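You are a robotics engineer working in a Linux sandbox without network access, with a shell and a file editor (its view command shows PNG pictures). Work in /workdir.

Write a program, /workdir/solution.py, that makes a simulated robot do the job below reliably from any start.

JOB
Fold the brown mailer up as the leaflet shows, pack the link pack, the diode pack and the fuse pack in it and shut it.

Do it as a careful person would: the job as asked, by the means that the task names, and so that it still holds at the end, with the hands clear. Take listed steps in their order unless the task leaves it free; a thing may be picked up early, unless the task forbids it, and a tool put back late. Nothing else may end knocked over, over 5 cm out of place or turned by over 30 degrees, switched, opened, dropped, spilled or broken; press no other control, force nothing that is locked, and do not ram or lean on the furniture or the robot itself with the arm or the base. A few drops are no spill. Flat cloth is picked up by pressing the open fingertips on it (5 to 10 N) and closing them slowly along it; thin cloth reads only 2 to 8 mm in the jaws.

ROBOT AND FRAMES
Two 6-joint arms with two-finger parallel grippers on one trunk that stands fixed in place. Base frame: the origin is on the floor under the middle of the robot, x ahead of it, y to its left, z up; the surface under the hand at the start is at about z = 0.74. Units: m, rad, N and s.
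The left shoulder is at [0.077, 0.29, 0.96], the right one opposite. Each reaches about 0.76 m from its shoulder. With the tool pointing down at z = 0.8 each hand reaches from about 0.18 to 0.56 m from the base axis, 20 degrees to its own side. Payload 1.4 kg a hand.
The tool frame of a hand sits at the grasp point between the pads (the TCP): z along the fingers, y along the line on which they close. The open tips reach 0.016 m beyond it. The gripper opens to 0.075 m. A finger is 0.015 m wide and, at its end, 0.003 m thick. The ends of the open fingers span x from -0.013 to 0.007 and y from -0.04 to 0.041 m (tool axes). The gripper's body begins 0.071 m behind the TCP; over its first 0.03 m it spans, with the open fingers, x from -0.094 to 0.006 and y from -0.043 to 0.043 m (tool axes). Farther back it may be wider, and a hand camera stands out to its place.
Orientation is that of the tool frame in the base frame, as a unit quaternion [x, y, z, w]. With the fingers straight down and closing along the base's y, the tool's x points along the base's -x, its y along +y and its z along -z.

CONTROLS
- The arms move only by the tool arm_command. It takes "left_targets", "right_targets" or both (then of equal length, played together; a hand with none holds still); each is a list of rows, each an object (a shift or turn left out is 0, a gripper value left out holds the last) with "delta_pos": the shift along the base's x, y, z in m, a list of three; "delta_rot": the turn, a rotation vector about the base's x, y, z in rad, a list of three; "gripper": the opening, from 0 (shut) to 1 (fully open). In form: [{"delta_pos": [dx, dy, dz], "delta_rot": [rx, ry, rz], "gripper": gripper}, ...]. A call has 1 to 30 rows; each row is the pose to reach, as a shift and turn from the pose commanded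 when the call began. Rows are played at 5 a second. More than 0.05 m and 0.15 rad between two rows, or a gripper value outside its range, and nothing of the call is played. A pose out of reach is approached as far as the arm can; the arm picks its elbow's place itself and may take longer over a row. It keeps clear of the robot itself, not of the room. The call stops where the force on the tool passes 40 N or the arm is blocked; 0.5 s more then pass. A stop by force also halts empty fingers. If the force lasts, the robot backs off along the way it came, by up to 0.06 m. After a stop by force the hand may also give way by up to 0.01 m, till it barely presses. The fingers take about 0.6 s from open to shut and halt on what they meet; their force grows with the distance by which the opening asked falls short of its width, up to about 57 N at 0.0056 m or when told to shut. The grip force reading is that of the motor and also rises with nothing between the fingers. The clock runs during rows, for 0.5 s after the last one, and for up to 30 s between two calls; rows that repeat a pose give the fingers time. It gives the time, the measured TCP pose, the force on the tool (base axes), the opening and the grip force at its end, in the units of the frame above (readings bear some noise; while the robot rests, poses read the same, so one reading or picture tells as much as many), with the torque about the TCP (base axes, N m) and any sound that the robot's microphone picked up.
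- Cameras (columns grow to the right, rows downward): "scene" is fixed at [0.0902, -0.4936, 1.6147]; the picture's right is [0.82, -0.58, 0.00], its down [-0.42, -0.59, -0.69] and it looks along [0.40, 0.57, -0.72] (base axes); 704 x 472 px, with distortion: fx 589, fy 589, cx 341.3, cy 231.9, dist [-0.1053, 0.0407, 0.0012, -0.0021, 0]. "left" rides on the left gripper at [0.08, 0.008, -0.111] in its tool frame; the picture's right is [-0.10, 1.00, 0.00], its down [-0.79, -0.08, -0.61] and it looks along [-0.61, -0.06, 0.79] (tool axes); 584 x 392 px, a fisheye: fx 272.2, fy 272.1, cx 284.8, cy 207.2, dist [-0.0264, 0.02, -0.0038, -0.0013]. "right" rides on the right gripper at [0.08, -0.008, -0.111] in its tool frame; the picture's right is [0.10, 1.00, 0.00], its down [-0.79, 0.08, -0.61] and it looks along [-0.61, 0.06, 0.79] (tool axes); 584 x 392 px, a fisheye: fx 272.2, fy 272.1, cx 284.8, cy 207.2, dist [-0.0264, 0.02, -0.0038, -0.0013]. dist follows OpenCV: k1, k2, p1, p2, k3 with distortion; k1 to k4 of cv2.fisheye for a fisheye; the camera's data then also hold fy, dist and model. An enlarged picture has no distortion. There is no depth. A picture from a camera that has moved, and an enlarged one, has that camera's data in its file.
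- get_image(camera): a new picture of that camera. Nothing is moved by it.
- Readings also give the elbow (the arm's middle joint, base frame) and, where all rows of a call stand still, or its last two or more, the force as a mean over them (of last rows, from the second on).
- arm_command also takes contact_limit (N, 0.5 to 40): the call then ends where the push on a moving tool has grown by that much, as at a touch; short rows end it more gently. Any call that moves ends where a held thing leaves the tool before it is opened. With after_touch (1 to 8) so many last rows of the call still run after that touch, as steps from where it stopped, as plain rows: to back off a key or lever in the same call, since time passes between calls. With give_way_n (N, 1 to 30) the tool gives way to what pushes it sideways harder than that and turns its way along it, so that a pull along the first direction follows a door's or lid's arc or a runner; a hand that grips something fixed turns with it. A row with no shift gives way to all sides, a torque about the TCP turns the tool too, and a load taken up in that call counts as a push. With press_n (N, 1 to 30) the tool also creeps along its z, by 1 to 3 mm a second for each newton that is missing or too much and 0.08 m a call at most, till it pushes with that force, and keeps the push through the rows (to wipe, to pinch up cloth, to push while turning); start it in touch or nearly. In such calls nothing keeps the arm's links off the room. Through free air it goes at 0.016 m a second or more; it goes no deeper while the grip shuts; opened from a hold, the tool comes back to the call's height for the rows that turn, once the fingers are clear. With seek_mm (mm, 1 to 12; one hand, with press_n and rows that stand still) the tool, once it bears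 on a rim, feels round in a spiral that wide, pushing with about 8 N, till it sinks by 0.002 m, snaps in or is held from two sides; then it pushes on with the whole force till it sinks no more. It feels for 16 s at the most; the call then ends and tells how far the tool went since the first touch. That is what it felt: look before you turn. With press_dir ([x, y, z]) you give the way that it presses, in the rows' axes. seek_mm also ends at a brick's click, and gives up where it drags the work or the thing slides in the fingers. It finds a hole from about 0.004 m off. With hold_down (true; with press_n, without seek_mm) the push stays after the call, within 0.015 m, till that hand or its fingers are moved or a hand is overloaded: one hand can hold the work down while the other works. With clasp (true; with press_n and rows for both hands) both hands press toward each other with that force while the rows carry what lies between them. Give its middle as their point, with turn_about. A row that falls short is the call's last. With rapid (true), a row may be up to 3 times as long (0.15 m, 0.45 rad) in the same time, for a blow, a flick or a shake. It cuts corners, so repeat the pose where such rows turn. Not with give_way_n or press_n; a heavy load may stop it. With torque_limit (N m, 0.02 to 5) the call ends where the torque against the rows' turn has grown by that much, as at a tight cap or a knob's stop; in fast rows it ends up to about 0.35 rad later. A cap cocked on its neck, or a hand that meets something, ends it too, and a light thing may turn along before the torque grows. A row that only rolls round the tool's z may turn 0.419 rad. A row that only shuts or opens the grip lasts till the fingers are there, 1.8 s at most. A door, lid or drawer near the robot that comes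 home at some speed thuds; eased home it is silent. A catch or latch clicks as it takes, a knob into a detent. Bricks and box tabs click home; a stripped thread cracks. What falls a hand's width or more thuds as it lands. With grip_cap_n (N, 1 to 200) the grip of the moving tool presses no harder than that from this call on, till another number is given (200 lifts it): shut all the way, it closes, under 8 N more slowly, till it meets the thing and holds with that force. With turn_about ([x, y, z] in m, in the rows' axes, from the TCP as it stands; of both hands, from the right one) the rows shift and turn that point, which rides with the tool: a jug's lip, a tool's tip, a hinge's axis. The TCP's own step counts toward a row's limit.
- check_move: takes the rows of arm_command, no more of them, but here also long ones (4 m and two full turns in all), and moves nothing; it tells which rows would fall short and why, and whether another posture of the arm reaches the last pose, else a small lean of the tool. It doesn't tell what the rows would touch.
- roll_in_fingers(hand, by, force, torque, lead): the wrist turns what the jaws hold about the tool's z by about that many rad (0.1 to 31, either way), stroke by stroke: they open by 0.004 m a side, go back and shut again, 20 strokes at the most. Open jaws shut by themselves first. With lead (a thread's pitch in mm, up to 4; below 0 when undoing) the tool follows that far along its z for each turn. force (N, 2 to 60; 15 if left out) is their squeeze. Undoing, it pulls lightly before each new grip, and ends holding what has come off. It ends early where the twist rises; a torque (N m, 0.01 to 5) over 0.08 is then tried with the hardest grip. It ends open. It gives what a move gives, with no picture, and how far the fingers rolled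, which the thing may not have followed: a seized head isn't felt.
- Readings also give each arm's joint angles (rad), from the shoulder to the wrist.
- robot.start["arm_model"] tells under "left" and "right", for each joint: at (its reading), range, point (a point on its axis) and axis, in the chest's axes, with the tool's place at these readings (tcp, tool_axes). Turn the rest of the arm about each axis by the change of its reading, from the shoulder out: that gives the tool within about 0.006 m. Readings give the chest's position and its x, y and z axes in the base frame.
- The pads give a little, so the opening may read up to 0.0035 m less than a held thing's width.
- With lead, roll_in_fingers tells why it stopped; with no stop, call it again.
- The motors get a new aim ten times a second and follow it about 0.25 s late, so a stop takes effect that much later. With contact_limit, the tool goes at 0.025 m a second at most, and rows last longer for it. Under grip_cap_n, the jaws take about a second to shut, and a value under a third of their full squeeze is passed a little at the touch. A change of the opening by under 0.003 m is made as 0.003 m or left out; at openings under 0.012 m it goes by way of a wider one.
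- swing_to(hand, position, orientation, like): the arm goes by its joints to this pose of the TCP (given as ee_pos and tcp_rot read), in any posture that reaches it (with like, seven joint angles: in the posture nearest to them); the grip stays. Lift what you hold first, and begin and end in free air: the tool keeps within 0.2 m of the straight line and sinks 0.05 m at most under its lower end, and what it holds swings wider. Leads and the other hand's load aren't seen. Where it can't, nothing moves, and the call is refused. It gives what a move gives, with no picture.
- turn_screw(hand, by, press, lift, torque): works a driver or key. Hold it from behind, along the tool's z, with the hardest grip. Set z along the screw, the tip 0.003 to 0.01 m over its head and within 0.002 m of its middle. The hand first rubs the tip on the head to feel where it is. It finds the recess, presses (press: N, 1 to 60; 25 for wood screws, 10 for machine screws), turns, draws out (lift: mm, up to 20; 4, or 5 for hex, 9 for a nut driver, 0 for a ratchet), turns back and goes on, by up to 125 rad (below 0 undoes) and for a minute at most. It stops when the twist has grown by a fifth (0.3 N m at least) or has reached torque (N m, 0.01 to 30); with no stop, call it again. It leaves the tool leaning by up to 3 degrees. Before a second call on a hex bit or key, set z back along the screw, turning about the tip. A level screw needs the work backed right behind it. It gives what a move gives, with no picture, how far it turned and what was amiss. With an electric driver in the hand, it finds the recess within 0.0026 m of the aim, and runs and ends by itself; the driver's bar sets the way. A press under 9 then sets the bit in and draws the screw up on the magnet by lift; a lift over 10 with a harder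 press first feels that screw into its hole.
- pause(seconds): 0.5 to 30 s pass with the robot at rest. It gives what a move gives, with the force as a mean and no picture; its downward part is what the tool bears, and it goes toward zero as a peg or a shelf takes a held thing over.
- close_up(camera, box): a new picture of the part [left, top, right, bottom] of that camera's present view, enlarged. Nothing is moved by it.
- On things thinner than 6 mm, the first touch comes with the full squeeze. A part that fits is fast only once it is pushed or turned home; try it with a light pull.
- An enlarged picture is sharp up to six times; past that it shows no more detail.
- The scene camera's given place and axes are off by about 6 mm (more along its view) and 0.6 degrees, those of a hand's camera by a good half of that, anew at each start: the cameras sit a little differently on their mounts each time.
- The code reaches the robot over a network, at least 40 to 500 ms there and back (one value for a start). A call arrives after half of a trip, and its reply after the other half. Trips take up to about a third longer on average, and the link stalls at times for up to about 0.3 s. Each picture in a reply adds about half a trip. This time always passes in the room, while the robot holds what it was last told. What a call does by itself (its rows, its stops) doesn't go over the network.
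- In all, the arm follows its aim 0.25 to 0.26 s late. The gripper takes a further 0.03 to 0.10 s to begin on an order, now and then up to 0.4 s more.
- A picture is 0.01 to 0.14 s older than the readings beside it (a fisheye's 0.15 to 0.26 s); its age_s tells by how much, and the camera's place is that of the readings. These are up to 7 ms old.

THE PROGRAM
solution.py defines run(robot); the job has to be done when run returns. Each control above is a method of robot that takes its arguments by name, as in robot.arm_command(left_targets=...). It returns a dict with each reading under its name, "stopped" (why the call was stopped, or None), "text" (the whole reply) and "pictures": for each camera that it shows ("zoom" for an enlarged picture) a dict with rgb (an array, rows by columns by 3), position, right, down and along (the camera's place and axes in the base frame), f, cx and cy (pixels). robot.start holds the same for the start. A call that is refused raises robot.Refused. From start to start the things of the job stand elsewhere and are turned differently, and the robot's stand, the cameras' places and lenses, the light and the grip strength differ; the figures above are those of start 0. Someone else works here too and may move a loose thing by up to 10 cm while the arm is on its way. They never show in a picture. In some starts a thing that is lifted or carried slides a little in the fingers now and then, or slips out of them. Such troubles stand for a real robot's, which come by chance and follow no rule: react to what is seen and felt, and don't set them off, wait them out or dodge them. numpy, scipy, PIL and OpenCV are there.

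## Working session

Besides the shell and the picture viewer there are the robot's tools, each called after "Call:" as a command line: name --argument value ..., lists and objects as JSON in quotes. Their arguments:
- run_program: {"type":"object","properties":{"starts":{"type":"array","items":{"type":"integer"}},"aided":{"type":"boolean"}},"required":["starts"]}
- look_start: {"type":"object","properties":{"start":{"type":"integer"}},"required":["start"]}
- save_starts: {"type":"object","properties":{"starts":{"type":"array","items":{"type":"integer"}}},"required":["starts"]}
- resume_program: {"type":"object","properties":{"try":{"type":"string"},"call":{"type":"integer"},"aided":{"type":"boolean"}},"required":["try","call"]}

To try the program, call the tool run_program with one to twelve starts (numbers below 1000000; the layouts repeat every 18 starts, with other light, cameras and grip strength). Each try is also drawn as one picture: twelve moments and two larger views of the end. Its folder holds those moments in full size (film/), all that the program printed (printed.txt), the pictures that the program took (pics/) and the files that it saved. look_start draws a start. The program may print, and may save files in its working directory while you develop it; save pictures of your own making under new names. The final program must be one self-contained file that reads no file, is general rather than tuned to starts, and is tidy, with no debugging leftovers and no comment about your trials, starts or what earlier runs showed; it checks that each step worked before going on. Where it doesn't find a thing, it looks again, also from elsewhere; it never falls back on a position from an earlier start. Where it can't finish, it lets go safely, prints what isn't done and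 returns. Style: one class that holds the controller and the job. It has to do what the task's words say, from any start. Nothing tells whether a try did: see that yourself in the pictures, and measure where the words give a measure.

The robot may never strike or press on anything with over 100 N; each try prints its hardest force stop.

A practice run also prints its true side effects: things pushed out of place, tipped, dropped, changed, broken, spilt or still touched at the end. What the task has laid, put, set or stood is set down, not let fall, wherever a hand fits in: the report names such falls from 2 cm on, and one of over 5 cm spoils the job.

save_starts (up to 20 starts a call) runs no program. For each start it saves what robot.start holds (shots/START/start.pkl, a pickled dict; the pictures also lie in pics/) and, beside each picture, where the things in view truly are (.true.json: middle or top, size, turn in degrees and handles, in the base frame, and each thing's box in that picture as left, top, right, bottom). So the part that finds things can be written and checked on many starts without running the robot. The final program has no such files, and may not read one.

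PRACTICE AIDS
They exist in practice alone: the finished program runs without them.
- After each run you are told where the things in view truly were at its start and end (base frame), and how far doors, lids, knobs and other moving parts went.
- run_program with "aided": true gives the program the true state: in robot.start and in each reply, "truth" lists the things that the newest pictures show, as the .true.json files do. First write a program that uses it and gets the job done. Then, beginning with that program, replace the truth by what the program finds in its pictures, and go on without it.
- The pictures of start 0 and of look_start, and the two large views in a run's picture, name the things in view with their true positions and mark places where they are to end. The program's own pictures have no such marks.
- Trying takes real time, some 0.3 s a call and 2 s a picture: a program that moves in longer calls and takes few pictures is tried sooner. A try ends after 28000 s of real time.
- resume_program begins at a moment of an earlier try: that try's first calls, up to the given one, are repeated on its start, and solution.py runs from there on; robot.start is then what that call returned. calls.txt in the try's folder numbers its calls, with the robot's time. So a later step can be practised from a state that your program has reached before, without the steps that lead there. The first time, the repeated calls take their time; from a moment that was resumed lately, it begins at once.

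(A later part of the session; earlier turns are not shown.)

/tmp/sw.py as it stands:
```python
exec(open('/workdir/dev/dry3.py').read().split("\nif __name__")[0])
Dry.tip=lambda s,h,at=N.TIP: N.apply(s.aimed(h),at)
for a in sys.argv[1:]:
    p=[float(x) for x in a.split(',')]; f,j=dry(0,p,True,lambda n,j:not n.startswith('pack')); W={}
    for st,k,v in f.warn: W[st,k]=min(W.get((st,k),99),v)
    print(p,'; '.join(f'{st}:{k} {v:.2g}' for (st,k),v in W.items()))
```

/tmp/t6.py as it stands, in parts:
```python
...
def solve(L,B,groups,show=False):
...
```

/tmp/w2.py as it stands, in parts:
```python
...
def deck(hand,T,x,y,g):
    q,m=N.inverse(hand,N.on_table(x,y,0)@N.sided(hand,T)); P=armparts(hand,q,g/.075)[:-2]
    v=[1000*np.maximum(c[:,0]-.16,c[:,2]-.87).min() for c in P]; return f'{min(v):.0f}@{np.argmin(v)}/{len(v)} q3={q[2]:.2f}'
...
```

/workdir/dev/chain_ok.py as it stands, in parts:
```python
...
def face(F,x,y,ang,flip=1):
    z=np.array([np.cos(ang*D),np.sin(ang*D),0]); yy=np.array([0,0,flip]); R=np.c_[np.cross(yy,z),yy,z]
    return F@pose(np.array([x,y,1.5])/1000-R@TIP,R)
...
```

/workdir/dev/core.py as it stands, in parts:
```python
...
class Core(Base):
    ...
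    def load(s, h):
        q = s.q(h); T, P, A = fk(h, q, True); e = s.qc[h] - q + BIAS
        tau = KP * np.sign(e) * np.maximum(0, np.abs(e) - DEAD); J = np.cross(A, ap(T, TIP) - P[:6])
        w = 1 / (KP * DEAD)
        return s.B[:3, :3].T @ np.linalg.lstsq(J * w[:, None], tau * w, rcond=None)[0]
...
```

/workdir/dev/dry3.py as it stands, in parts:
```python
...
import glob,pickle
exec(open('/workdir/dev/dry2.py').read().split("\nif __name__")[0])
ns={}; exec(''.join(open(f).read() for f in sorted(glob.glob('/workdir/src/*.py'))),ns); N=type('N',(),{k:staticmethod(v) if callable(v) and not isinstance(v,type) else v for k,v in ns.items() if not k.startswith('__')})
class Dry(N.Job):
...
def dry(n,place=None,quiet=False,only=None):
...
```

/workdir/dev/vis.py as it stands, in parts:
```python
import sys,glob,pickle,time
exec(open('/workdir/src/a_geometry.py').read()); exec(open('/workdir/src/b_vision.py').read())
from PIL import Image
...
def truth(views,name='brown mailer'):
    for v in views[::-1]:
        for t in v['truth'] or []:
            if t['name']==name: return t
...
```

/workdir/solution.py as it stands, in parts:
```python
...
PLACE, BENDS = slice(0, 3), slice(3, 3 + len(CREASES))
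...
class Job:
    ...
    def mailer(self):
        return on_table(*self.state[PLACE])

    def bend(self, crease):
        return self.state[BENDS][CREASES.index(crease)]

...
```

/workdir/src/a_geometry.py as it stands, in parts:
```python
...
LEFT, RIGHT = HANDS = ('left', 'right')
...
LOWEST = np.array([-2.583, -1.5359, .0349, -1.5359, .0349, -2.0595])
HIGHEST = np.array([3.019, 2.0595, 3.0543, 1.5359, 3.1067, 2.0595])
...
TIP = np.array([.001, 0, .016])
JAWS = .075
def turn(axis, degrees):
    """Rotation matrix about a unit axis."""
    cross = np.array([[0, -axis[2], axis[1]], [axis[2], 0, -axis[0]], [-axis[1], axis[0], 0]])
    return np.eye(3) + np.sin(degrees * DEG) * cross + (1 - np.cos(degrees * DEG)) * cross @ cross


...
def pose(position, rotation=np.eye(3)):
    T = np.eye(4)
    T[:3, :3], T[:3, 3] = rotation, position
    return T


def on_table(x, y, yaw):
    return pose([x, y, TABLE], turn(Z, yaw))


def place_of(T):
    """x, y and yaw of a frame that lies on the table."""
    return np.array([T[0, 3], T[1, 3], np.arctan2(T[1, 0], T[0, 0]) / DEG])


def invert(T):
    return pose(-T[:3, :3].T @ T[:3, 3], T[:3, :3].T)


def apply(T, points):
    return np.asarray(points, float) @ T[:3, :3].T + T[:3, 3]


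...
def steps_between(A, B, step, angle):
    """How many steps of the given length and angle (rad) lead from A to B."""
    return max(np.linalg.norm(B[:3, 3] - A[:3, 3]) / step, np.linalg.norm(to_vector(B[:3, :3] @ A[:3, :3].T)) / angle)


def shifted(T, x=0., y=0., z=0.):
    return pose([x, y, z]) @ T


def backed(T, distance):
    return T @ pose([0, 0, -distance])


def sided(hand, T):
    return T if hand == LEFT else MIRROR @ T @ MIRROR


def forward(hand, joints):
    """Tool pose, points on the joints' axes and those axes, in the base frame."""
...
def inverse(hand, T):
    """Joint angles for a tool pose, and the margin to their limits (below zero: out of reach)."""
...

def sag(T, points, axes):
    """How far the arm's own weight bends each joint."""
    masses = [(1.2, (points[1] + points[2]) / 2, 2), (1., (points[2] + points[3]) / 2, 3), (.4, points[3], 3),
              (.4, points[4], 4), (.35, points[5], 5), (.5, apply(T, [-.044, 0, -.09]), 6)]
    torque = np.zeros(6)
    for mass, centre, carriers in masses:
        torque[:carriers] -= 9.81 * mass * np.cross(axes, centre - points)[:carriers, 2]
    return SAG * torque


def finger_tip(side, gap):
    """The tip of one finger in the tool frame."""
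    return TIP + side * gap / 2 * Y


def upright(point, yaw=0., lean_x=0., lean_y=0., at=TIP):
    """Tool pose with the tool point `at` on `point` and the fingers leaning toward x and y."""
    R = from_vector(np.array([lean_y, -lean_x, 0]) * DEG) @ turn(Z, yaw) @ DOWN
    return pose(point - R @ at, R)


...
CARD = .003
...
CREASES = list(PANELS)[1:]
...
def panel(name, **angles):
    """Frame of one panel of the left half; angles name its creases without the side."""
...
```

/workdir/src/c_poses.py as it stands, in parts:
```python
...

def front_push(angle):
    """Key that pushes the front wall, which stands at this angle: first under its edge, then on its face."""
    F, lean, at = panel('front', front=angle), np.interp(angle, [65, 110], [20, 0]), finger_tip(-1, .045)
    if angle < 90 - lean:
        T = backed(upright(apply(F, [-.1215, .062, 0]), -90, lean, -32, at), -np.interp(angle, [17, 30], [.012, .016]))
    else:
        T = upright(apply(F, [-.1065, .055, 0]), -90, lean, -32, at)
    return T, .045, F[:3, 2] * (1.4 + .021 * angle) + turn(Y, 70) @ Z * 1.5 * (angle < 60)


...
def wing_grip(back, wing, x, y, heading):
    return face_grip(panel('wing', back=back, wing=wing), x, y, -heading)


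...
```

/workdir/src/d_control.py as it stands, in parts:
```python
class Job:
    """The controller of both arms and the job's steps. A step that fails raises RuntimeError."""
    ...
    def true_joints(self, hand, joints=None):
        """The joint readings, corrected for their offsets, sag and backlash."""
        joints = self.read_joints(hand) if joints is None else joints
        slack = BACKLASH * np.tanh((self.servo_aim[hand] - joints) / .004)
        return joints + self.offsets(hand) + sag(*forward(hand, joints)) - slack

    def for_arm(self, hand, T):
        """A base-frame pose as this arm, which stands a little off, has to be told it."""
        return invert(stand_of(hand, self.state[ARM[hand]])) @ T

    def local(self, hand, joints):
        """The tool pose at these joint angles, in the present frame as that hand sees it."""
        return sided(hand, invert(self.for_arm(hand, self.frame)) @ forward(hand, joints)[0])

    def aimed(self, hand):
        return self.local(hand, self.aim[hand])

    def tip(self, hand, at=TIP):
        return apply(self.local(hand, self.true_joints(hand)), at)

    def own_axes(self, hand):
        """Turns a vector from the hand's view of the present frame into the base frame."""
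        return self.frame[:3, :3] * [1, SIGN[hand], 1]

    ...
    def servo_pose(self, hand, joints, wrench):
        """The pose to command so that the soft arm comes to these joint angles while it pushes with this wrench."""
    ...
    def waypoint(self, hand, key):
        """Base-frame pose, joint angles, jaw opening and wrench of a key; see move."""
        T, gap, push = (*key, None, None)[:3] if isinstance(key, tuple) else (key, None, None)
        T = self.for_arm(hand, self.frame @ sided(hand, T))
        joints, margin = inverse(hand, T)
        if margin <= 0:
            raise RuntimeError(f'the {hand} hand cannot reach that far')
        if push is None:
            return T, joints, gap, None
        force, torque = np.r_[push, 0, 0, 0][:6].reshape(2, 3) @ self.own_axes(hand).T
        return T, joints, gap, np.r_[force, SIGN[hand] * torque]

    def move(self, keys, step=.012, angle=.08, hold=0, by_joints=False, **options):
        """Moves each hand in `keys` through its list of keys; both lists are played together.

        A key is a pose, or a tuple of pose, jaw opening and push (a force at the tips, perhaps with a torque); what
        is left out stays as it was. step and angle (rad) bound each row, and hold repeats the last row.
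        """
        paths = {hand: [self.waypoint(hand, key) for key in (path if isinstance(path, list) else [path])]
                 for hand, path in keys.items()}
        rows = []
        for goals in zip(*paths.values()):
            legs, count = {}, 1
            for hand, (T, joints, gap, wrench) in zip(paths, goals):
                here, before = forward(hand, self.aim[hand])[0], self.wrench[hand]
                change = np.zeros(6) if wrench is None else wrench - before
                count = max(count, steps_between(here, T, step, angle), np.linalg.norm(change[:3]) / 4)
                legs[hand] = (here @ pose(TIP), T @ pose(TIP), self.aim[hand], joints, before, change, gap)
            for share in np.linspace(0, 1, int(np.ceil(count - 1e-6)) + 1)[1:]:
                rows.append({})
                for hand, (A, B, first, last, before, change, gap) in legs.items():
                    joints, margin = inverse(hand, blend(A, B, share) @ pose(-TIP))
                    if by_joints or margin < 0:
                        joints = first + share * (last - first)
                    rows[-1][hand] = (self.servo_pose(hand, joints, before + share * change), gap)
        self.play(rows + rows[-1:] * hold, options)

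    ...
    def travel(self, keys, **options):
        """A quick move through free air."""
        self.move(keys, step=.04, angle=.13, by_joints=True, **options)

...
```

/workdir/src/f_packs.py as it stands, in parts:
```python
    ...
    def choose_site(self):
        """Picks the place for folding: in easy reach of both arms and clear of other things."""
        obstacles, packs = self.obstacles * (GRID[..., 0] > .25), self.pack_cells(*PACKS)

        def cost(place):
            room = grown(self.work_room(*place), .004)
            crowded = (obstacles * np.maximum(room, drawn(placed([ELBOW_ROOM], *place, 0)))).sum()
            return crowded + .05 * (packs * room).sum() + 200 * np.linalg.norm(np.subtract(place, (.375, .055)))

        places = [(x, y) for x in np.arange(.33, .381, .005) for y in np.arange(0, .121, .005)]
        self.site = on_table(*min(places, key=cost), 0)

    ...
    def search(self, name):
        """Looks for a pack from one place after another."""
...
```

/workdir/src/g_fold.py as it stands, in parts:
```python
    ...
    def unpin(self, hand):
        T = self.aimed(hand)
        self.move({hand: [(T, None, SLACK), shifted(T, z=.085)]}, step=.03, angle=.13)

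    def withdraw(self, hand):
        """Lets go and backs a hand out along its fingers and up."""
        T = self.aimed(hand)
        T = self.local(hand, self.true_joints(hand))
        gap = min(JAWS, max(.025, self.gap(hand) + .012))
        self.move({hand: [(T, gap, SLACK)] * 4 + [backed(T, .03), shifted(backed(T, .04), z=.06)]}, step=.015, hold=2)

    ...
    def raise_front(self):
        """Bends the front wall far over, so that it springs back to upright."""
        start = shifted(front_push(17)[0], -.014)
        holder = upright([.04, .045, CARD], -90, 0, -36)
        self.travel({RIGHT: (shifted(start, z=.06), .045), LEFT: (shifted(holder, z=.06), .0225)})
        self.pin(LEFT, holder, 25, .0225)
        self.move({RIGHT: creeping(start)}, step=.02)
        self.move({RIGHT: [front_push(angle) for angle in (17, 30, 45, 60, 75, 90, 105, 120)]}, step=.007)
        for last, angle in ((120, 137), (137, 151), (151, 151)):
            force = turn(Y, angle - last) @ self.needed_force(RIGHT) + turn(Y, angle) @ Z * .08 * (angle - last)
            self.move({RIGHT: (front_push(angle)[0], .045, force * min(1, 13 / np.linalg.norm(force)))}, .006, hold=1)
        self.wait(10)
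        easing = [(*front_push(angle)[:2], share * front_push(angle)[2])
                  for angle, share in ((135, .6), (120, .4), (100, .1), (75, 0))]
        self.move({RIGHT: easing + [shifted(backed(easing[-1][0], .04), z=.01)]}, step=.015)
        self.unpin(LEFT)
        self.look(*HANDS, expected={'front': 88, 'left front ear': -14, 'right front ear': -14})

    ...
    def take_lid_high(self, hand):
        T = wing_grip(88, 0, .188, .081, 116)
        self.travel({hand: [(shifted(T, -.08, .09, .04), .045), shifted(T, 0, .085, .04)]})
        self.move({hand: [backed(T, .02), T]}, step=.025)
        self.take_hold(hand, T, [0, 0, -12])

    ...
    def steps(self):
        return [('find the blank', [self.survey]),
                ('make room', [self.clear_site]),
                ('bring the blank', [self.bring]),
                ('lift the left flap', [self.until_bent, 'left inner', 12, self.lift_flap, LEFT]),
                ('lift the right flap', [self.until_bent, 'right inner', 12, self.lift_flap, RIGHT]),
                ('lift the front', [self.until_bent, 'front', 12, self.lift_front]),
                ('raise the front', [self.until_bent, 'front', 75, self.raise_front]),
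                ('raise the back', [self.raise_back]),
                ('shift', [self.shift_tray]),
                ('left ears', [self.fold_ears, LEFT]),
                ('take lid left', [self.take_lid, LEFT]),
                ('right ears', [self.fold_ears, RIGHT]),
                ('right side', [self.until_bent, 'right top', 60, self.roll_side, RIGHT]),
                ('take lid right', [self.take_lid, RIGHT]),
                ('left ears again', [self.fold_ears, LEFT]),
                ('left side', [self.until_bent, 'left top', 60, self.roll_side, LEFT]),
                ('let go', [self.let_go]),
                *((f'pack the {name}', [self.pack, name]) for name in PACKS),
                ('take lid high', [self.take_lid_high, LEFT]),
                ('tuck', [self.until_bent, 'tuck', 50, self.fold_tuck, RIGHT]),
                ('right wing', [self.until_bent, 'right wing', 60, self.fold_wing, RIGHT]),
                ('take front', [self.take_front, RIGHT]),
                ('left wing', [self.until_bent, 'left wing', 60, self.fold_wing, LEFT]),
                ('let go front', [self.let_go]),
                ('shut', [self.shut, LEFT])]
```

Call:
run_program --starts '[5]' --aided true

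```text
start 5: the program ran to its end; ended at 11 s after 25 calls; force stops 0; side effects: none; picture: runs/058_start5/film.png
truly, at the start (base frame, m): brown mailer middle [0.335, 0.168, 0.741], turned -119.0 degrees; link pack middle [0.397, -0.195, 0.748], turned 27.0 degrees; brown mailer inside top [0.338, 0.166, 0.743], turned -119.0 degrees; diode pack middle [0.577, -0.182, 0.748], turned 30.0 degrees; fuse pack middle [0.563, 0.372, 0.748], turned 45.0 degrees; brown mailer front wall middle [0.257, 0.211, 0.741], turned to 0.0 degrees (shut 90.0, open 0.0); brown mailer back wall middle [0.413, 0.125, 0.741], turned to -0.0 degrees (shut 90.0, open 0.0); brown mailer left outer wall middle [0.401, 0.287, 0.741], turned to -0.0 degrees (shut 90.0, open 0.0); brown mailer right inner wall middle [0.234, -0.013, 0.741], turned to 0.0 degrees (shut 90.0, open 0.0); brown mailer right wall top middle [0.251, 0.018, 0.741], turned to 0.0 degrees (shut 90.0, open 0.0); brown mailer left front ear middle [0.319, 0.32, 0.741], turned to -0.0 degrees (shut 90.0, open 0.0); brown mailer left back ear middle [0.472, 0.234, 0.741], turned to 0.0 degrees (shut 90.0, open 0.0); brown mailer right outer wall middle [0.269, 0.049, 0.741], turned to -0.0 degrees (shut 90.0, open 0.0); brown mailer left wall top middle [0.419, 0.318, 0.741], turned to 0.0 degrees (shut 90.0, open 0.0); brown mailer right back ear middle [0.351, 0.016, 0.741], turned to 0.0 degrees (shut 90.0, open 0.0); brown mailer right front ear middle [0.197, 0.102, 0.741], turned to -0.0 degrees (shut 90.0, open 0.0)
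truly, at the end (base frame, m): brown mailer middle [0.335, 0.168, 0.741], turned -119.0 degrees; link pack middle [0.397, -0.195, 0.748], turned 27.0 degrees; brown mailer inside top [0.338, 0.166, 0.743], turned -119.0 degrees; diode pack middle [0.577, -0.182, 0.748], turned 30.0 degrees; fuse pack middle [0.563, 0.372, 0.748], turned 45.0 degrees; brown mailer left front ear middle [0.319, 0.32, 0.741], turned to -0.0 degrees (shut 90.0, open 0.0); brown mailer front wall middle [0.257, 0.211, 0.741], turned to 0.0 degrees (shut 90.0, open 0.0); brown mailer left outer wall middle [0.401, 0.287, 0.741], turned to -0.0 degrees (shut 90.0, open 0.0); four-stud strip middle [0.28, -0.25, 0.745], turned -3.0 degrees; brown mailer left wall top middle [0.419, 0.318, 0.741], turned to 0.0 degrees (shut 90.0, open 0.0); three-stud strip middle [0.3, -0.3, 0.745], turned 1.0 degrees; brown mailer left inner wall middle [0.436, 0.349, 0.741], turned to 0.0 degrees (shut 90.0, open 0.0); brown mailer left back ear middle [0.472, 0.234, 0.741], turned to 0.0 degrees (shut 90.0, open 0.0); brown mailer back wall middle [0.413, 0.125, 0.741], turned to -0.0 degrees (shut 90.0, open 0.0); five-stud strip middle [0.45, -0.265, 0.745], turned 2.0 degrees; brown mailer right inner wall middle [0.234, -0.013, 0.741], turned to 0.0 degrees (shut 90.0, open 0.0)
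truly, parts that move: brown mailer front wall turns from 90 (shut) to 0 (open) degrees: 0 at the start, 0 to 0 on the way, 0 at the end; brown mailer back wall turns from 90 (shut) to 0 (open) degrees: -0 at the start, -0 to -0 on the way, -0 at the end; brown mailer left outer wall turns from 90 (shut) to 0 (open) degrees: -0 at the start, -0 to -0 on the way, -0 at the end; brown mailer right inner wall turns from 90 (shut) to 0 (open) degrees: 0 at the start, 0 to 0 on the way, 0 at the end; brown mailer right wall top turns from 90 (shut) to 0 (open) degrees: 0 at the start, 0 to 0 on the way, 0 at the end; brown mailer left front ear turns from 90 (shut) to 0 (open) degrees: -0 at the start, -0 to -0 on the way, -0 at the end; brown mailer left back ear turns from 90 (shut) to 0 (open) degrees: 0 at the start, 0 to 0 on the way, 0 at the end; brown mailer right outer wall turns from 90 (shut) to 0 (open) degrees: -0 at the start, -0 to -0 on the way, -0 at the end
push5 0.319
push5 g75 0.304
push5 g20 0.333
push-5 0.308
```

```bash
cd /workdir
grep -n "truth" dev/core.py dev/lib.py dev/chain.py | cut -c1-220; python3 - <<'E'
import pickle,glob
d=pickle.load(open('/workdir/runs/055_start1/v003.pkl','rb'))
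for t in d['truth'][:5]: print(t)
print([t['name'] for t in d['truth']]); print({k:(v if k!='rgb' else v.shape) for k,v in d['picture'].items()})
E
cat runs/052*/calls.txt | tail -5; ls runs/055_start1 | head -30; du -sh runs; df -h . | tail -1
```

```text
dev/core.py:24:        STATES[s.n] = pickle.dumps({k: v for k, v in s.__dict__.items() if k not in ('robot', 'last', 'log', 'r')} | {'r': {k: v for k, v in s.r.items() if k not in ('pictures', 'truth', 'text', 'arm_model
dev/core.py:74:        m = s.truth.get('brown mailer')
dev/core.py:78:        out += ' ' + ' '.join(f"{''.join(w[0] for w in n.split()) if ' ' in n else n}={t['now']:.0f}" for n, t in s.truth.items() if 'now' in t and n in s.seen and abs(t['now']) > .5)
dev/lib.py:61:        s.robot = robot; s.r = robot.start; s.T = {}; s.n = 0; s.log = []; s.truth = {}
dev/lib.py:69:        for t in r.get('truth', []): s.truth[t['name'].replace('brown mailer ', '')] = t
dev/lib.py:70:        s.seen = [t['name'].replace('brown mailer ', '') for t in r.get('truth', [])]
dev/lib.py:74:        s.log.append(dict(tag=tag, cmd={h: s.cmd[h].copy() for h in HANDS}, read={k: v for k, v in s.r.items() if k not in ('pictures', 'truth', 'text', 'arm_model')}, truth=dict(s.truth), seen=list(s.seen)
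dev/lib.py:126:            pickle.dump(dict(p, read={k: v for k, v in s.r.items() if k not in ('pictures', 'truth')}, truth=r.get('truth'), cmd=s.cmd), open(name + '.pkl', 'wb'))
dev/lib.py:137:        print(tag, {''.join(w[0] for w in n.split()) if ' ' in n else n: t['now'] for n, t in s.truth.items() if 'now' in t and n in s.seen}, [s.truth['brown mailer'][k] for k in ('centre', 'yaw', 'tilt')]
dev/lib.py:139:        m = s.truth['brown mailer']; return pose([m['centre'][0], m['centre'][1], .74], rz(m['yaw'] + 90))
dev/chain.py:22:def now(s,n): return s.truth[{'fw':'front wall','bw':'back wall','lid':'lid','tuck':'tuck flap'}.get(n) or {'l':'left ','r':'right '}[n[0]]+{'fe':'front ear','be':'back ear','ow':'outer wall','wt':'wall t
dev/chain.py:31:    if not real(s): s.truth['brown mailer'].update(centre=[x,y,.741],yaw=-90)
dev/chain.py:166:    t=s.truth[name]; c=t['centre']; k=K[h]
dev/chain.py:172:    s.move(**{h:[up(T,.02),pose([-.008,-Y*.25,.07])@T,pose([-.05,k*.03,.11])@T]},step=.025,hold=0); t=s.truth[name]; print(name,np.round(ap(inv(s.B),t['centre'])*1000),t['yaw'],t['tilt'])
{'name': 'brown mailer', 'centre': [0.272, -0.003, 0.741], 'size': [0.206, 0.113, 0.003], 'yaw': -69.0, 'tilt': 0, 'foot_top_z': [0.74, 0.743]}
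{'name': 'link pack', 'centre': [0.581, -0.307, 0.748], 'size': [0.085, 0.04, 0.017], 'yaw': -126.0, 'tilt': 0, 'foot_top_z': [0.74, 0.757]}
{'name': 'brown mailer inside', 'top': [0.276, -0.001, 0.743], 'size': [0.162, 0.086], 'yaw': -69.0}
{'name': 'diode pack', 'centre': [0.511, -0.189, 0.748], 'size': [0.085, 0.045, 0.017], 'yaw': 24.0, 'tilt': 0, 'foot_top_z': [0.74, 0.757]}
{'name': 'fuse pack', 'centre': [0.488, 0.261, 0.748], 'size': [0.082, 0.032, 0.017], 'yaw': 121.0, 'tilt': 0, 'foot_top_z': [0.74, 0.757]}
['brown mailer', 'link pack', 'brown mailer inside', 'diode pack', 'fuse pack', 'brown mailer right wall top', 'brown mailer right outer wall', 'brown mailer right back ear', 'brown mailer left lid wing', 'brown mailer right inner wall', 'brown mailer left back ear', 'brown mailer right front ear', 'brown mailer right lid wing', 'brown mailer left wall top', 'brown mailer back wall', 'brown mailer left inner wall']
{'position': array([0.2578, 0.1396, 0.8866]), 'right': array([-0.6606,  0.618 , -0.4264]), 'down': array([-0.0769,  0.5091,  0.8573]), 'along': array([ 0.7468,  0.599 , -0.2888]), 'f': 272.2, 'cx': 284.8, 'cy': 207.2, 'fy': 272.1, 'dist': array([-0.0264,  0.02  , -0.0038, -0.0013]), 'model': 'fisheye', 'age_s': 0.164, 'rgb': (392, 584, 3)}
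158 414.8 s arm_command
159 427.5 s pause
160 430.6 s arm_command
161 430.8 s close_up
162 434.8 s pause
calls.txt
film
film.png
pics
printed.txt
solution.py
v001.pkl
v002.pkl
v003.pkl
v004.pkl
v005.pkl
v006.pkl
v007.pkl
v008.pkl
v009.pkl
v010.pkl
v011.pkl
v012.pkl
v013.pkl
v014.pkl
646M	runs
/dev/vda        252G  2.3G   79G   3% /
```

```bash
cd /workdir; python3 - <<'E'
import re
def sub(f,a,b):
    s=open(f).read(); assert s.count(a)==1,(f,a,s.count(a)); open(f,'w').write(s.replace(a,b))
sub('src/c_poses.py','''def front_push(angle):
    """Key that pushes the front wall, which stands at this angle: first under its edge, then on its face."""
    F, lean, at = panel('front', front=angle), np.interp(angle, [65, 110], [20, 0]), finger_tip(-1, .045)
    if angle < 90 - lean:
        T = backed(upright(apply(F, [-.1215, .062, 0]), -90, lean, -32, at), -np.interp(angle, [17, 30], [.012, .016]))
    else:
        T = upright(apply(F, [-.1065, .055, 0]), -90, lean, -32, at)
    return T, .045, F[:3, 2] * (1.4 + .021 * angle) + turn(Y, 70) @ Z * 1.5 * (angle < 60)
''','''def front_push(angle, first_lean=20.):
    """Key that pushes the front wall, which stands at this angle: first by its edge, then on its face."""
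    F, lean = panel('front', front=angle), np.interp(angle, [17, 50, 65, 110], [first_lean, 20, 20, 0])
    gap = np.interp(angle, [17, 45], [JAWS, .045])
    at, bite = finger_tip(-1, gap), np.interp(angle, [17, 30], [.012, .016])
    if angle < 90 - lean:
        T = backed(upright(apply(F, [-.1215, .062, 0]), -90, lean, -32, at), -bite)
    else:
        T = upright(apply(F, [-.1065, .055, 0]), -90, lean, -32, at)
    return T, gap, F[:3, 2] * (1.4 + .021 * angle) + X * np.interp(angle, [45, 60], [3.5 - .1 * lean, 0])
''')
sub('src/g_fold.py','''        start = shifted(front_push(17)[0], -.014)
        holder = upright([.04, .045, CARD], -90, 0, -36)
        self.travel({RIGHT: (shifted(start, z=.06), .045), LEFT''','''        lean = np.interp(self.mailer()[0, 3], [.34, .37], [2, 20])
        start = shifted(front_push(17, lean)[0], -.013)
        holder = upright([.04, .045, CARD], -90, 0, -36)
        self.travel({RIGHT: (shifted(start, z=.06), JAWS), LEFT''')
sub('src/g_fold.py',"[front_push(angle) for angle in (17, 30, 45, 60, 75, 90, 105, 120)]","[front_push(angle, lean) for angle in (17, 30, 45, 60, 75, 90, 105, 120)]")
sub('src/g_fold.py','''        T = wing_grip(88, 0, .188, .081, 116)
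        self.travel({hand: [(shifted(T, -.08, .09, .04), .045), shifted(T, 0, .085, .04)]})
        self.move({hand: [backed(T, .02), T]}, step=.025)
''','''        steep, T = (wing_grip(88, 0, .188, .081, heading) for heading in (130, 116))
        self.travel({hand: [(shifted(steep, -.08, .09, .04), .045), shifted(steep, 0, .085, .04)]})
        self.move({hand: [backed(T, .02), T]}, step=.025)
''')
sub('src/g_fold.py','''        T = self.aimed(hand)
        T = self.local(hand, self.true_joints(hand))
''','''        T = self.local(hand, self.true_joints(hand))
''')
sub('src/f_packs.py','np.arange(0, .121, .005)','np.arange(.01, .091, .005)')
sub('src/d_control.py','''                    rows[-1][hand] = (self.servo_pose(hand, joints, before + share * change), gap)
''','''                    T = self.servo_pose(hand, joints, before + share * change)
                    rows[-1][hand] = (off_deck(T, max(gap or 0, self.gap(hand))), gap)
''')
sub('src/a_geometry.py','''def finger_tip(side, gap):''','''def off_deck(T, gap):
    """A pose, moved ahead as far as it takes to keep the fingers' roots off the robot's deck."""
    roots = apply(T, [[x, side * (gap / 2 + .026), z] for x in (.007, -.094) for side in (1, -1) for z in (-.052, -.066)])
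    return shifted(T, max(0, np.minimum(.169 - roots[:, 0], .9 - roots[:, 2]).max()))


def finger_tip(side, gap):''')
open('src/g_fold.py','a').write('''
    def run(self):
        steps = self.steps()
        for done, (name, (step, *arguments)) in enumerate(steps):
            try:
                step(*arguments)
            except (RuntimeError, self.robot.Refused) as error:
                print(f'Stopped: {error}. Not done: ' + ', '.join(name for name, _ in steps[done:]))
                return


def run(robot):
    Job(robot).run()
''')
E
cat > dev/harness.py <<'E'


# ======================================================================= development harness
import pickle, time, traceback, sys, base64, zlib
TRUE = {'front wall': 'front', 'back wall': 'back', 'lid': 'lid', 'tuck flap': 'tuck'}
for _h in HANDS:
    TRUE.update({f'{_h} {a}': f'{_h} {b}' for a, b in {'front ear': 'front ear', 'back ear': 'back ear', 'outer wall': 'outer', 'wall top': 'top', 'inner wall': 'inner', 'lid wing': 'wing'}.items()})
ABBR = {c: (''.join(w[0] for w in c.split()) if ' ' in c else c) for c in CREASES}
LOG = open('log.txt', 'a')
def log(*a): print(*a, file=LOG, flush=True)
def mm(v): return '(' + ','.join(f'{1000 * x:.0f}' for x in v) + ')'
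class Link:
    def __init__(s, robot):
        s.robot, s.n, s.truth, s.when, s.pic, s.tt, s.t = robot, 0, {}, {}, None, 0, 0; s.note(robot.start); s.start, s.Refused = robot.start, robot.Refused
    def note(s, r):
        s.t = r.get('t', s.t)
        for t in r.get('truth') or []: n = t['name'].replace('brown mailer ', ''); s.truth[n] = t; s.when[n] = s.n
    def __getattr__(s, k):
        f = getattr(s.robot, k)
        def call(**kw):
            s.n += 1; r = f(**kw); s.note(r)
            if k == 'get_image': s.pic = r['pictures'][kw['camera']]
            return r
        return call
class Dbg(Job):
    G = None; nv = 0; step = ''; depth = 0; flags = ()
    def angles(s, age=0): L = s.robot; return {c: L.truth[n]['now'] for n, c in TRUE.items() if n in L.truth and L.when[n] >= L.n - age}
    def raw_true(s): m = s.robot.truth['brown mailer']; return on_table(*m['centre'][:2], m['yaw'] + 90) @ pose([-.0012, 0, 0])
    def true_frame(s): return s.G @ s.raw_true()
    def aided(s): return 'brown mailer' in s.robot.truth and s.G is not None
    def state_text(s):
        if not s.aided(): return ''
        d = place_of(invert(s.mailer()) @ s.true_frame()); tilt = s.robot.truth['brown mailer'].get('tilt')
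        return f' box{mm(d[:2])}{d[2]:.0f}' + (f' tilt{tilt}' if tilt else '') + ' ' + ' '.join(f'{ABBR[c]}={a:.0f}' for c, a in s.angles().items() if abs(a) > .5)
    def move(s, keys, *a, **k):
        f = sys._getframe(1)
        while f.f_code.co_name in ('travel', 'move'): f = f.f_back
        try: Job.move(s, keys, *a, **k); stop = ''
        except RuntimeError as e: stop = ' STOP ' + str(e)[:160]; raise
        finally:
            txt = ' '.join(f"{h[0].upper()}{mm(s.tip(h))}e{mm(s.tip(h) - apply(s.aimed(h), TIP))}g{1000 * s.gap(h):.1f}f{np.round(np.array(s.reading[h + '_contact_force']) @ s.own_axes(h)).astype(int).tolist()}".replace(' ', '') for h in keys)
            heard = re.search(r'heard: [^\n]*', s.reading['text'])
            log(f"  {s.robot.n} t{s.robot.t:.0f} {f.f_code.co_name} {txt}{s.state_text()}{' ' + heard[0] if heard else ''}{locals().get('stop', ' CRASH')}")
    def view(s, h):
        v = Job.view(s, h); s.nv += 1; v['n'] = s.nv; L = s.robot
        pickle.dump(dict({k: v[k] for k in ('hand', 'mount', 'joints', 'n')}, picture=L.pic, truth=dict(L.truth), angles=s.angles(10 ** 6), fresh=s.angles(), state=s.state.copy(), G=s.G, step=s.step, call=L.n,
                         arms={h: s.true_joints(h) for h in HANDS}, gaps={h: s.gap(h) for h in HANDS}), open(f'v{s.nv:03d}.pkl', 'wb'))
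        return v
    def survey(s):
        Job.survey(s)
        if 'brown mailer' in s.robot.truth: s.G = s.mailer() @ invert(s.raw_true())
        log('  survey', np.round(s.state[PLACE], 3), {n: p and np.round(p[:3], 3).tolist() for n, p in s.packs.items()})
        pickle.dump(dict(state=s.state, obstacles=s.obstacles, walls=s.walls, packs=s.packs, G=s.G), open('survey.pkl', 'wb'))
    def choose_site(s): Job.choose_site(s); log('  site', np.round(place_of(s.site), 3))
    def slide(s, name, *a):
        log('  slide', name, np.round(s.packs[name][:3], 3), a[0], np.round(a[2], 3)); Job.slide(s, name, *a); s.pack_text(name)
    def pack_text(s, name):
        t = s.robot.truth.get(name); p = s.packs[name]
        log('  pack', name, p and np.round(p[:3], 3), 'true', t and s.aided() and (np.round(apply(s.G, t['centre']), 3), t['yaw'], t.get('tilt'), mm(apply(invert(s.raw_true()), t['centre']))))
    def hover(s, hand, name, *a): T = Job.hover(s, hand, name, *a); s.pack_text(name); return T
    def carry(s, hand, name, *a): Job.carry(s, hand, name, *a); s.pack_text(name)
    def locate(s, views, expected, *a, **k):
        before = s.state.copy(); t0 = time.process_time(); err = None
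        try: Job.locate(s, views, expected, *a, **k)
        except RuntimeError as e: err = e
        pickle.dump(dict(views=[v['n'] for v in views], expected=expected, before=before, after=s.state.copy(), step=s.step), open(f'loc{views[0]["n"]:03d}.pkl', 'wb'))
        txt = f'  LOC v{views[0]["n"]} {np.round(s.state[PLACE], 3)} {time.process_time() - t0:.1f}s' + (f' ERR {err}' if err else '')
        if s.aided():
            d = place_of(invert(s.mailer()) @ s.true_frame()); A = s.angles(len(views)); bad = np.hypot(*d[:2]) > .004 or abs(d[2]) > 1.6
            txt += f' off{mm(d[:2])}{d[2]:.1f}' + (' BAD' if bad else '') + ' ' + ' '.join(f'{ABBR[c]}={a:.0f}/{s.bend(c):.0f}' + '!' * int(abs(a - s.bend(c)) > 6) for c, a in A.items() if abs(a - s.bend(c)) > 3 or c in expected)
            if HELP:
                err = None
                if bad: s.state[PLACE] = place_of(s.true_frame())
                for c, a in A.items():
                    if abs(a - s.bend(c)) > 6: s.state[BENDS][CREASES.index(c)] = a
                s.frame = s.mailer()
        else: txt += ' ' + ' '.join(f'{ABBR[c]}={s.bend(c):.0f}' for c in CREASES if abs(s.bend(c)) > 3)
        log(txt)
        if err: raise err
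    def look(s, *hands, **k):
        Job.look(s, *hands, **k)
        if EXTRA:
            for h in hands: EXTRA(s, h)
    def steps(s):
        def wrap(i, name, step, *a):
            s.step = name; L = s.robot; log(f'== {i} {name} call {L.n} t {L.t:.0f}')
            pickle.dump(dict(job={k: v for k, v in s.__dict__.items() if k != 'robot'} | {'reading': {k: v for k, v in s.reading.items() if k not in ('pictures', 'truth', 'arm_model')}}, link=(L.n, L.truth, L.when), i=i), open(f'state{i:02d}.pkl', 'wb'))
            step(*a)
        return [(name, [wrap, i, name, *call]) for i, (name, call) in enumerate(Job.steps(s)) if FIRST <= i <= LAST]
def run(robot):
    link = Link(robot)
    if STATE:
        j = Dbg.__new__(Dbg); j.__dict__.update(STATE['job']); j.robot = link; link.n, link.truth, link.when = STATE['link']
    else: j = Dbg(link)
    try: MAIN(j)
    except Exception: log(traceback.format_exc()); print(traceback.format_exc()[-600:])
    log('END', j.step, link.n, link.t, j.state_text()); print('END', j.step, link.n, round(link.t), j.state_text())
STATE, FIRST, LAST, HELP, EXTRA, MAIN = None, 0, 99, True, None, lambda j: j.run()
E
cat > dev/mk.py <<'E'
#!/usr/bin/env python3
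"""mk.py [RUN STEP] [NAME=value ...] [extra.py] : solution.py = src + harness"""
import sys,glob,pickle,base64,zlib
src=''.join(open(f).read() for f in sorted(glob.glob('/workdir/src/*.py')))+open('/workdir/dev/harness.py').read()
pos=[a for a in sys.argv[1:] if '=' not in a and not a.endswith('.py')]
if pos:
    f=glob.glob(f'/workdir/runs/{pos[0]}*/state{int(pos[1]):02d}.pkl')[0]; raw=open(f,'rb').read(); st=pickle.loads(raw)
    src+=f"STATE=pickle.loads(zlib.decompress(base64.b64decode({base64.b64encode(zlib.compress(raw))!r}))); FIRST={st['i']}\n"; print('try',f.split('/')[-2],'call',st['link'][0])
for a in sys.argv[1:]:
    if a.endswith('.py'): src+=open(a).read()
    elif '=' in a: src+=a+'\n'
open('/workdir/solution.py','w').write(src); compile(src,'solution.py','exec')
E
chmod +x dev/mk.py; dev/mk.py; (python3 /tmp/sw.py .335,.07,.39 .375,.09,.39 & python3 /tmp/sw.py .355,.01,.39 .34,.02,.39; wait) 2>&1 | tail
```

```text
[0.335, 0.07, 0.39] lift the front:deck right 3.8
[0.375, 0.09, 0.39] take front:ERROR the left hand cannot reach that far 0; left wing:limit left 0.013; left wing:wall -2.4
[0.355, 0.01, 0.39] 
[0.34, 0.02, 0.39] lift the front:deck right 3.9
```

```bash
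cd /workdir; cat > dev/ed.py <<'E'
def sub(f,a,b):
    f='/workdir/src/'+{'a':'a_geometry','b':'b_vision','c':'c_poses','d':'d_control','e':'e_seeing','f':'f_packs','g':'g_fold'}[f]+'.py' if len(f)==1 else f
    s=open(f).read(); assert s.count(a)==1,(f,a[:80],s.count(a)); open(f,'w').write(s.replace(a,b))
E
python3 - <<'E'
exec(open('/workdir/dev/ed.py').read())
sub('a','''def sag(T, points, axes):''','''def nearest_joints(hand, T):
    """Joint angles for a tool pose; where the wrist is at a limit, the tool leans and the fingertips keep their place."""
    joints, margin = inverse(hand, T)
    for _ in range(5 if margin < .05 else 0):
        joints = np.clip(joints, LOWEST + .05, HIGHEST - .05)
        near, points, axes = forward(hand, joints)
        levers = np.cross(axes, apply(near, TIP) - points)[:3]
        joints[:3] += np.linalg.solve(levers @ levers.T + 1e-4 * np.eye(3), levers @ (T - near)[:3] @ np.r_[TIP, 1])
    return joints


def sag(T, points, axes):''')
sub('d','''        T = self.for_arm(hand, self.frame @ sided(hand, T))
        joints, margin = inverse(hand, T)
        if margin <= 0:
''','''        wanted = self.for_arm(hand, self.frame @ sided(hand, T))
        joints = nearest_joints(hand, wanted)
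        T = forward(hand, joints)[0]
        if steps_between(T, wanted, .006, .25) > 1:
''')
sub('d','''                    if by_joints or margin < 0:''','''                    if by_joints or margin < .05:''')
E
python3 /tmp/sw.py .375,.09,.39 .375,.1,.39
cat > /tmp/sl.py <<'E'
exec(open('/workdir/dev/dry3.py').read().split("\nif __name__")[0])
Dry.tip=lambda s,h,at=N.TIP: N.apply(s.aimed(h),at)
for n in sys.argv[1:]:
    print('L',n); t0=time.time()
    def only(name,j):
        if name=='shift': j.state[N.PLACE]=[.39,j.site[1,3],0]; j.state[N.BENDS][N.CREASES.index('back')]=88; j.frame=j.site=j.mailer()
        return name in('find the blank','make room','bring the blank') or name.startswith('pack')
    f,j=dry(int(n),None,True,only); W={}
    for st,k,v in f.warn: W[st,k]=min(W.get((st,k),99),v)
    print('    ','; '.join(f'{st}:{k} {v:.2g}' for (st,k),v in W.items()),round(f.t),round(time.time()-t0))
E
sed -i '2i import time' /tmp/sl.py
python3 /tmp/sl.py 0 1 2 3 4 5 6 7 8 > /tmp/o1 2>&1 & python3 /tmp/sl.py 9 10 11 12 13 14 15 16 17 > /tmp/o2 2>&1; wait; cat /tmp/o1 /tmp/o2
```

```text
[0.375, 0.09, 0.39] left wing:wall -2.4
[0.375, 0.1, 0.39] left wing:wall -4.6
L 0
  slide diode pack [ 0.61 -0.18 57.  ] [ 0.    -0.056] right lean 20
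  site [0.37  0.065]
     make room:limit right 9.2e-05 118 2
L 1
  slide diode pack [ 0.51 -0.19 24.  ] [ 0.    -0.088] right lean 10
  site [0.335 0.015]
  slide fuse pack [  0.49   0.26 121.  ] [ 0.   -0.04] left lean 10
     find the blank:wall -5 131 2
L 2
  slide diode pack [ 0.64 -0.17  0.  ] [ 0.    -0.056] right lean 30
  slide link pack [  0.44  -0.18 157.  ] [ 0.056 -0.032] right lean 10
  site [0.375 0.055]
  slide fuse pack [  0.71   0.37 -11.  ] [-0.04  0.  ] left lean 45
     pack the fuse pack:wall -0.71; pack the fuse pack:limit left 0.0016 146 2
L 3
  slide fuse pack [  0.44   0.3  -44.  ] [ 0.04  -0.016] left lean 10
  site [0.35 0.05]
  slide link pack [  0.27  -0.22 149.  ] [0.056 0.   ] right lean 10
      126 2
L 4
  slide fuse pack [ 0.45  0.34 64.  ] [0.008 0.016] left lean 10
  slide link pack [   0.38   -0.23 -134.  ] [ 0.04  -0.024] right lean 10
  site [0.355 0.05 ]
      128 2
L 5
  slide diode pack [ 0.58 -0.18 30.  ] [ 0.016 -0.024] right lean 20
  slide link pack [ 0.4 -0.2 27. ] [ 0.    -0.048] right lean 10
  site [0.345 0.09 ]
      128 2
L 6
  slide link pack [ 0.57 -0.15  9.  ] [ 0.072 -0.024] right lean 30
  slide diode pack [   0.62   -0.05 -139.  ] [ 0.016 -0.048] right lean 38
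  site [0.33 0.09]
     bring the blank:limit right -0.0037; pack the diode pack:limit right -0.003; pack the fuse pack:wall -32 138 2
L 7
  slide link pack [  0.49  -0.14 161.  ] [ 0.2   -0.032] right lean 38
  site [0.38 0.09]
  slide link pack [  0.69  -0.17 161.  ] [-0.032 -0.024] right lean 38
     pack the link pack:limit right -0.004; pack the diode pack:ERROR the diode pack could not be packed 0 114 2
L 8
  slide fuse pack [ 0.51  0.24 64.  ] [0.    0.016] left lean 10
  slide link pack [ 0.4  -0.24 46.  ] [ 0.024 -0.024] right lean 10
  site [0.335 0.045]
      130 2
L 9
  slide link pack [  0.5   -0.18 -75.  ] [ 0.    -0.112] right lean 10
  site [0.335 0.01 ]
  slide fuse pack [ 0.57  0.21 96.  ] [ 0.    -0.016] left lean 30
     find the blank:wall -9 134 2
L 10
  slide link pack [   0.38   -0.21 -173.  ] [ 0.    -0.032] right lean 10
  site [0.375 0.065]
      113 1
L 11
  slide diode pack [ 0.61 -0.14 16.  ] [0.08 0.  ] right lean 45
  site [0.375 0.055]
  slide link pack [  0.68  -0.25 169.  ] [-0.008  0.   ] right lean 38
  slide diode pack [ 0.69 -0.14 16.  ] [-0.032 -0.024] right lean 45
  slide fuse pack [   0.7     0.29 -158.  ] [-0.032  0.   ] left lean 38
     pack the link pack:limit right -0.0029; pack the diode pack:limit right -0.0018; pack the fuse pack:limit left 0.0033 161 2
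L 12
  slide link pack [ 0.34 -0.19  2.  ] [-0.048 -0.024] right lean 0
  slide diode pack [   0.53   -0.13 -128.  ] [-0.056 -0.048] right lean 10
  site [0.38  0.055]
  slide link pack [ 0.29 -0.22  2.  ] [0.064 0.   ] right lean 0
      138 2
L 13
  slide diode pack [ 0.66 -0.19 40.  ] [-0.008 -0.024] right lean 38
  site [0.375 0.055]
     pack the diode pack:limit right -0.00091 119 1
L 14
  site [0.375 0.055]
  slide diode pack [ 0.68 -0.2  91.  ] [-0.104  0.   ] right lean 38
  slide fuse pack [  0.58   0.29 -79.  ] [-0.04   0.016] left lean 20
     pack the diode pack:limit right 0.01 136 2
L 15
  slide fuse pack [  0.44   0.31 -17.  ] [0.048 0.   ] left lean 10
  slide diode pack [   0.56   -0.17 -102.  ] [ 0.    -0.072] right lean 20
  site [0.34  0.065]
      128 2
L 16
  slide diode pack [ 0.47 -0.19 22.  ] [ 0.    -0.024] right lean 10
  site [0.375 0.055]
  slide link pack [  0.33  -0.27 164.  ] [0.016 0.048] right lean 10
      124 2
L 17
  site [0.375 0.055]
  slide link pack [  0.3   -0.24 -41.  ] [0.016 0.   ] right lean 0
  slide fuse pack [  0.66   0.28 -61.  ] [-0.032 -0.008] left lean 30
     pack the fuse pack:limit left -0.0011 131 2
```

```bash
cd /workdir; dev/mk.py LAST=8
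```

```text
(no output)
```

Call:
run_program --starts '[3]' --aided true

```text
start 3: the program ran to its end; ended at 94 s after 67 calls; force stops 0; side effects: none; picture: runs/059_start3/film.png
truly, at the start (base frame, m): brown mailer middle [0.341, 0.039, 0.741], turned -76.0 degrees; link pack middle [0.271, -0.219, 0.748], turned 149.0 degrees; brown mailer inside top [0.345, 0.04, 0.743], turned -76.0 degrees; diode pack middle [0.598, -0.239, 0.748], turned 1.0 degrees; fuse pack middle [0.443, 0.302, 0.748], turned -44.0 degrees; brown mailer right inner wall middle [0.392, -0.162, 0.741], turned to 0.0 degrees (shut 90.0, open 0.0); brown mailer right wall top middle [0.383, -0.128, 0.741], turned to 0.0 degrees (shut 90.0, open 0.0); brown mailer right outer wall middle [0.374, -0.093, 0.741], turned to -0.0 degrees (shut 90.0, open 0.0); brown mailer right front ear middle [0.287, -0.104, 0.741], turned to -0.0 degrees (shut 90.0, open 0.0); brown mailer left outer wall middle [0.308, 0.17, 0.741], turned to -0.0 degrees (shut 90.0, open 0.0); four-stud strip middle [0.33, -0.3, 0.745], turned -3.0 degrees; brown mailer right back ear middle [0.457, -0.061, 0.741], turned to 0.0 degrees (shut 90.0, open 0.0); brown mailer left front ear middle [0.225, 0.138, 0.741], turned to -0.0 degrees (shut 90.0, open 0.0); brown mailer left wall top middle [0.299, 0.205, 0.741], turned to 0.0 degrees (shut 90.0, open 0.0); brown mailer left back ear middle [0.395, 0.181, 0.741], turned to 0.0 degrees (shut 90.0, open 0.0); brown mailer left inner wall middle [0.29, 0.239, 0.741], turned to 0.0 degrees (shut 90.0, open 0.0)
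truly, at the end (base frame, m): brown mailer middle [0.364, 0.049, 0.742], turned -87.0 degrees; link pack middle [0.271, -0.219, 0.748], turned 149.0 degrees; brown mailer inside top [0.368, 0.05, 0.743], turned -87.0 degrees; diode pack middle [0.598, -0.239, 0.748], turned 1.0 degrees; fuse pack middle [0.526, 0.326, 0.748], turned -31.0 degrees; brown mailer left inner wall middle [0.352, 0.256, 0.742], turned to -0.0 degrees (shut 90.0, open 0.0); brown mailer right inner wall middle [0.377, -0.157, 0.742], turned to -0.0 degrees (shut 90.0, open 0.0); brown mailer left wall top middle [0.354, 0.221, 0.742], turned to 0.2 degrees (shut 90.0, open 0.0); brown mailer right wall top middle [0.375, -0.122, 0.742], turned to 0.3 degrees (shut 90.0, open 0.0); brown mailer right front ear middle [0.284, -0.081, 0.742], turned to 0.0 degrees (shut 90.0, open 0.0); brown mailer right outer wall middle [0.372, -0.086, 0.741], turned to -0.0 degrees (shut 90.0, open 0.0); brown mailer left outer wall middle [0.356, 0.185, 0.741], turned to -0.0 degrees (shut 90.0, open 0.0); brown mailer left front ear middle [0.269, 0.169, 0.742], turned to 0.0 degrees (shut 90.0, open 0.0); four-stud strip middle [0.33, -0.3, 0.745], turned -3.0 degrees; brown mailer left back ear middle [0.444, 0.179, 0.742], turned to 0.0 degrees (shut 90.0, open 0.0); brown mailer right back ear middle [0.459, -0.07, 0.742], turned to 0.0 degrees (shut 90.0, open 0.0)
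truly, parts that move: brown mailer right inner wall turns from 90 (shut) to 0 (open) degrees: 0 at the start, 0 to 0 on the way, -0 at the end; brown mailer right wall top turns from 90 (shut) to 0 (open) degrees: 0 at the start, 0 to 0.3 on the way, 0.3 at the end; brown mailer right outer wall turns from 90 (shut) to 0 (open) degrees: -0 at the start, -0 to -0 on the way, -0 at the end; brown mailer right front ear turns from 90 (shut) to 0 (open) degrees: -0 at the start, -0 to -0 on the way, 0 at the end; brown mailer left outer wall turns from 90 (shut) to 0 (open) degrees: -0 at the start, -0 to -0 on the way, -0 at the end; brown mailer right back ear turns from 90 (shut) to 0 (open) degrees: 0 at the start, -0.1 to 0 on the way, 0 at the end; brown mailer left front ear turns from 90 (shut) to 0 (open) degrees: -0 at the start, -0 to -0 on the way, 0 at the end; brown mailer left wall top turns from 90 (shut) to 0 (open) degrees: 0 at the start, 0 to 0.2 on the way, 0.2 at the end
Stopped: the blank would not slide into reach. Not done: bring the blank, lift the left flap, lift the right flap, lift the front, raise the front, raise the back, shift
END bring the blank 67 94  box(-1,-0)-0
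```

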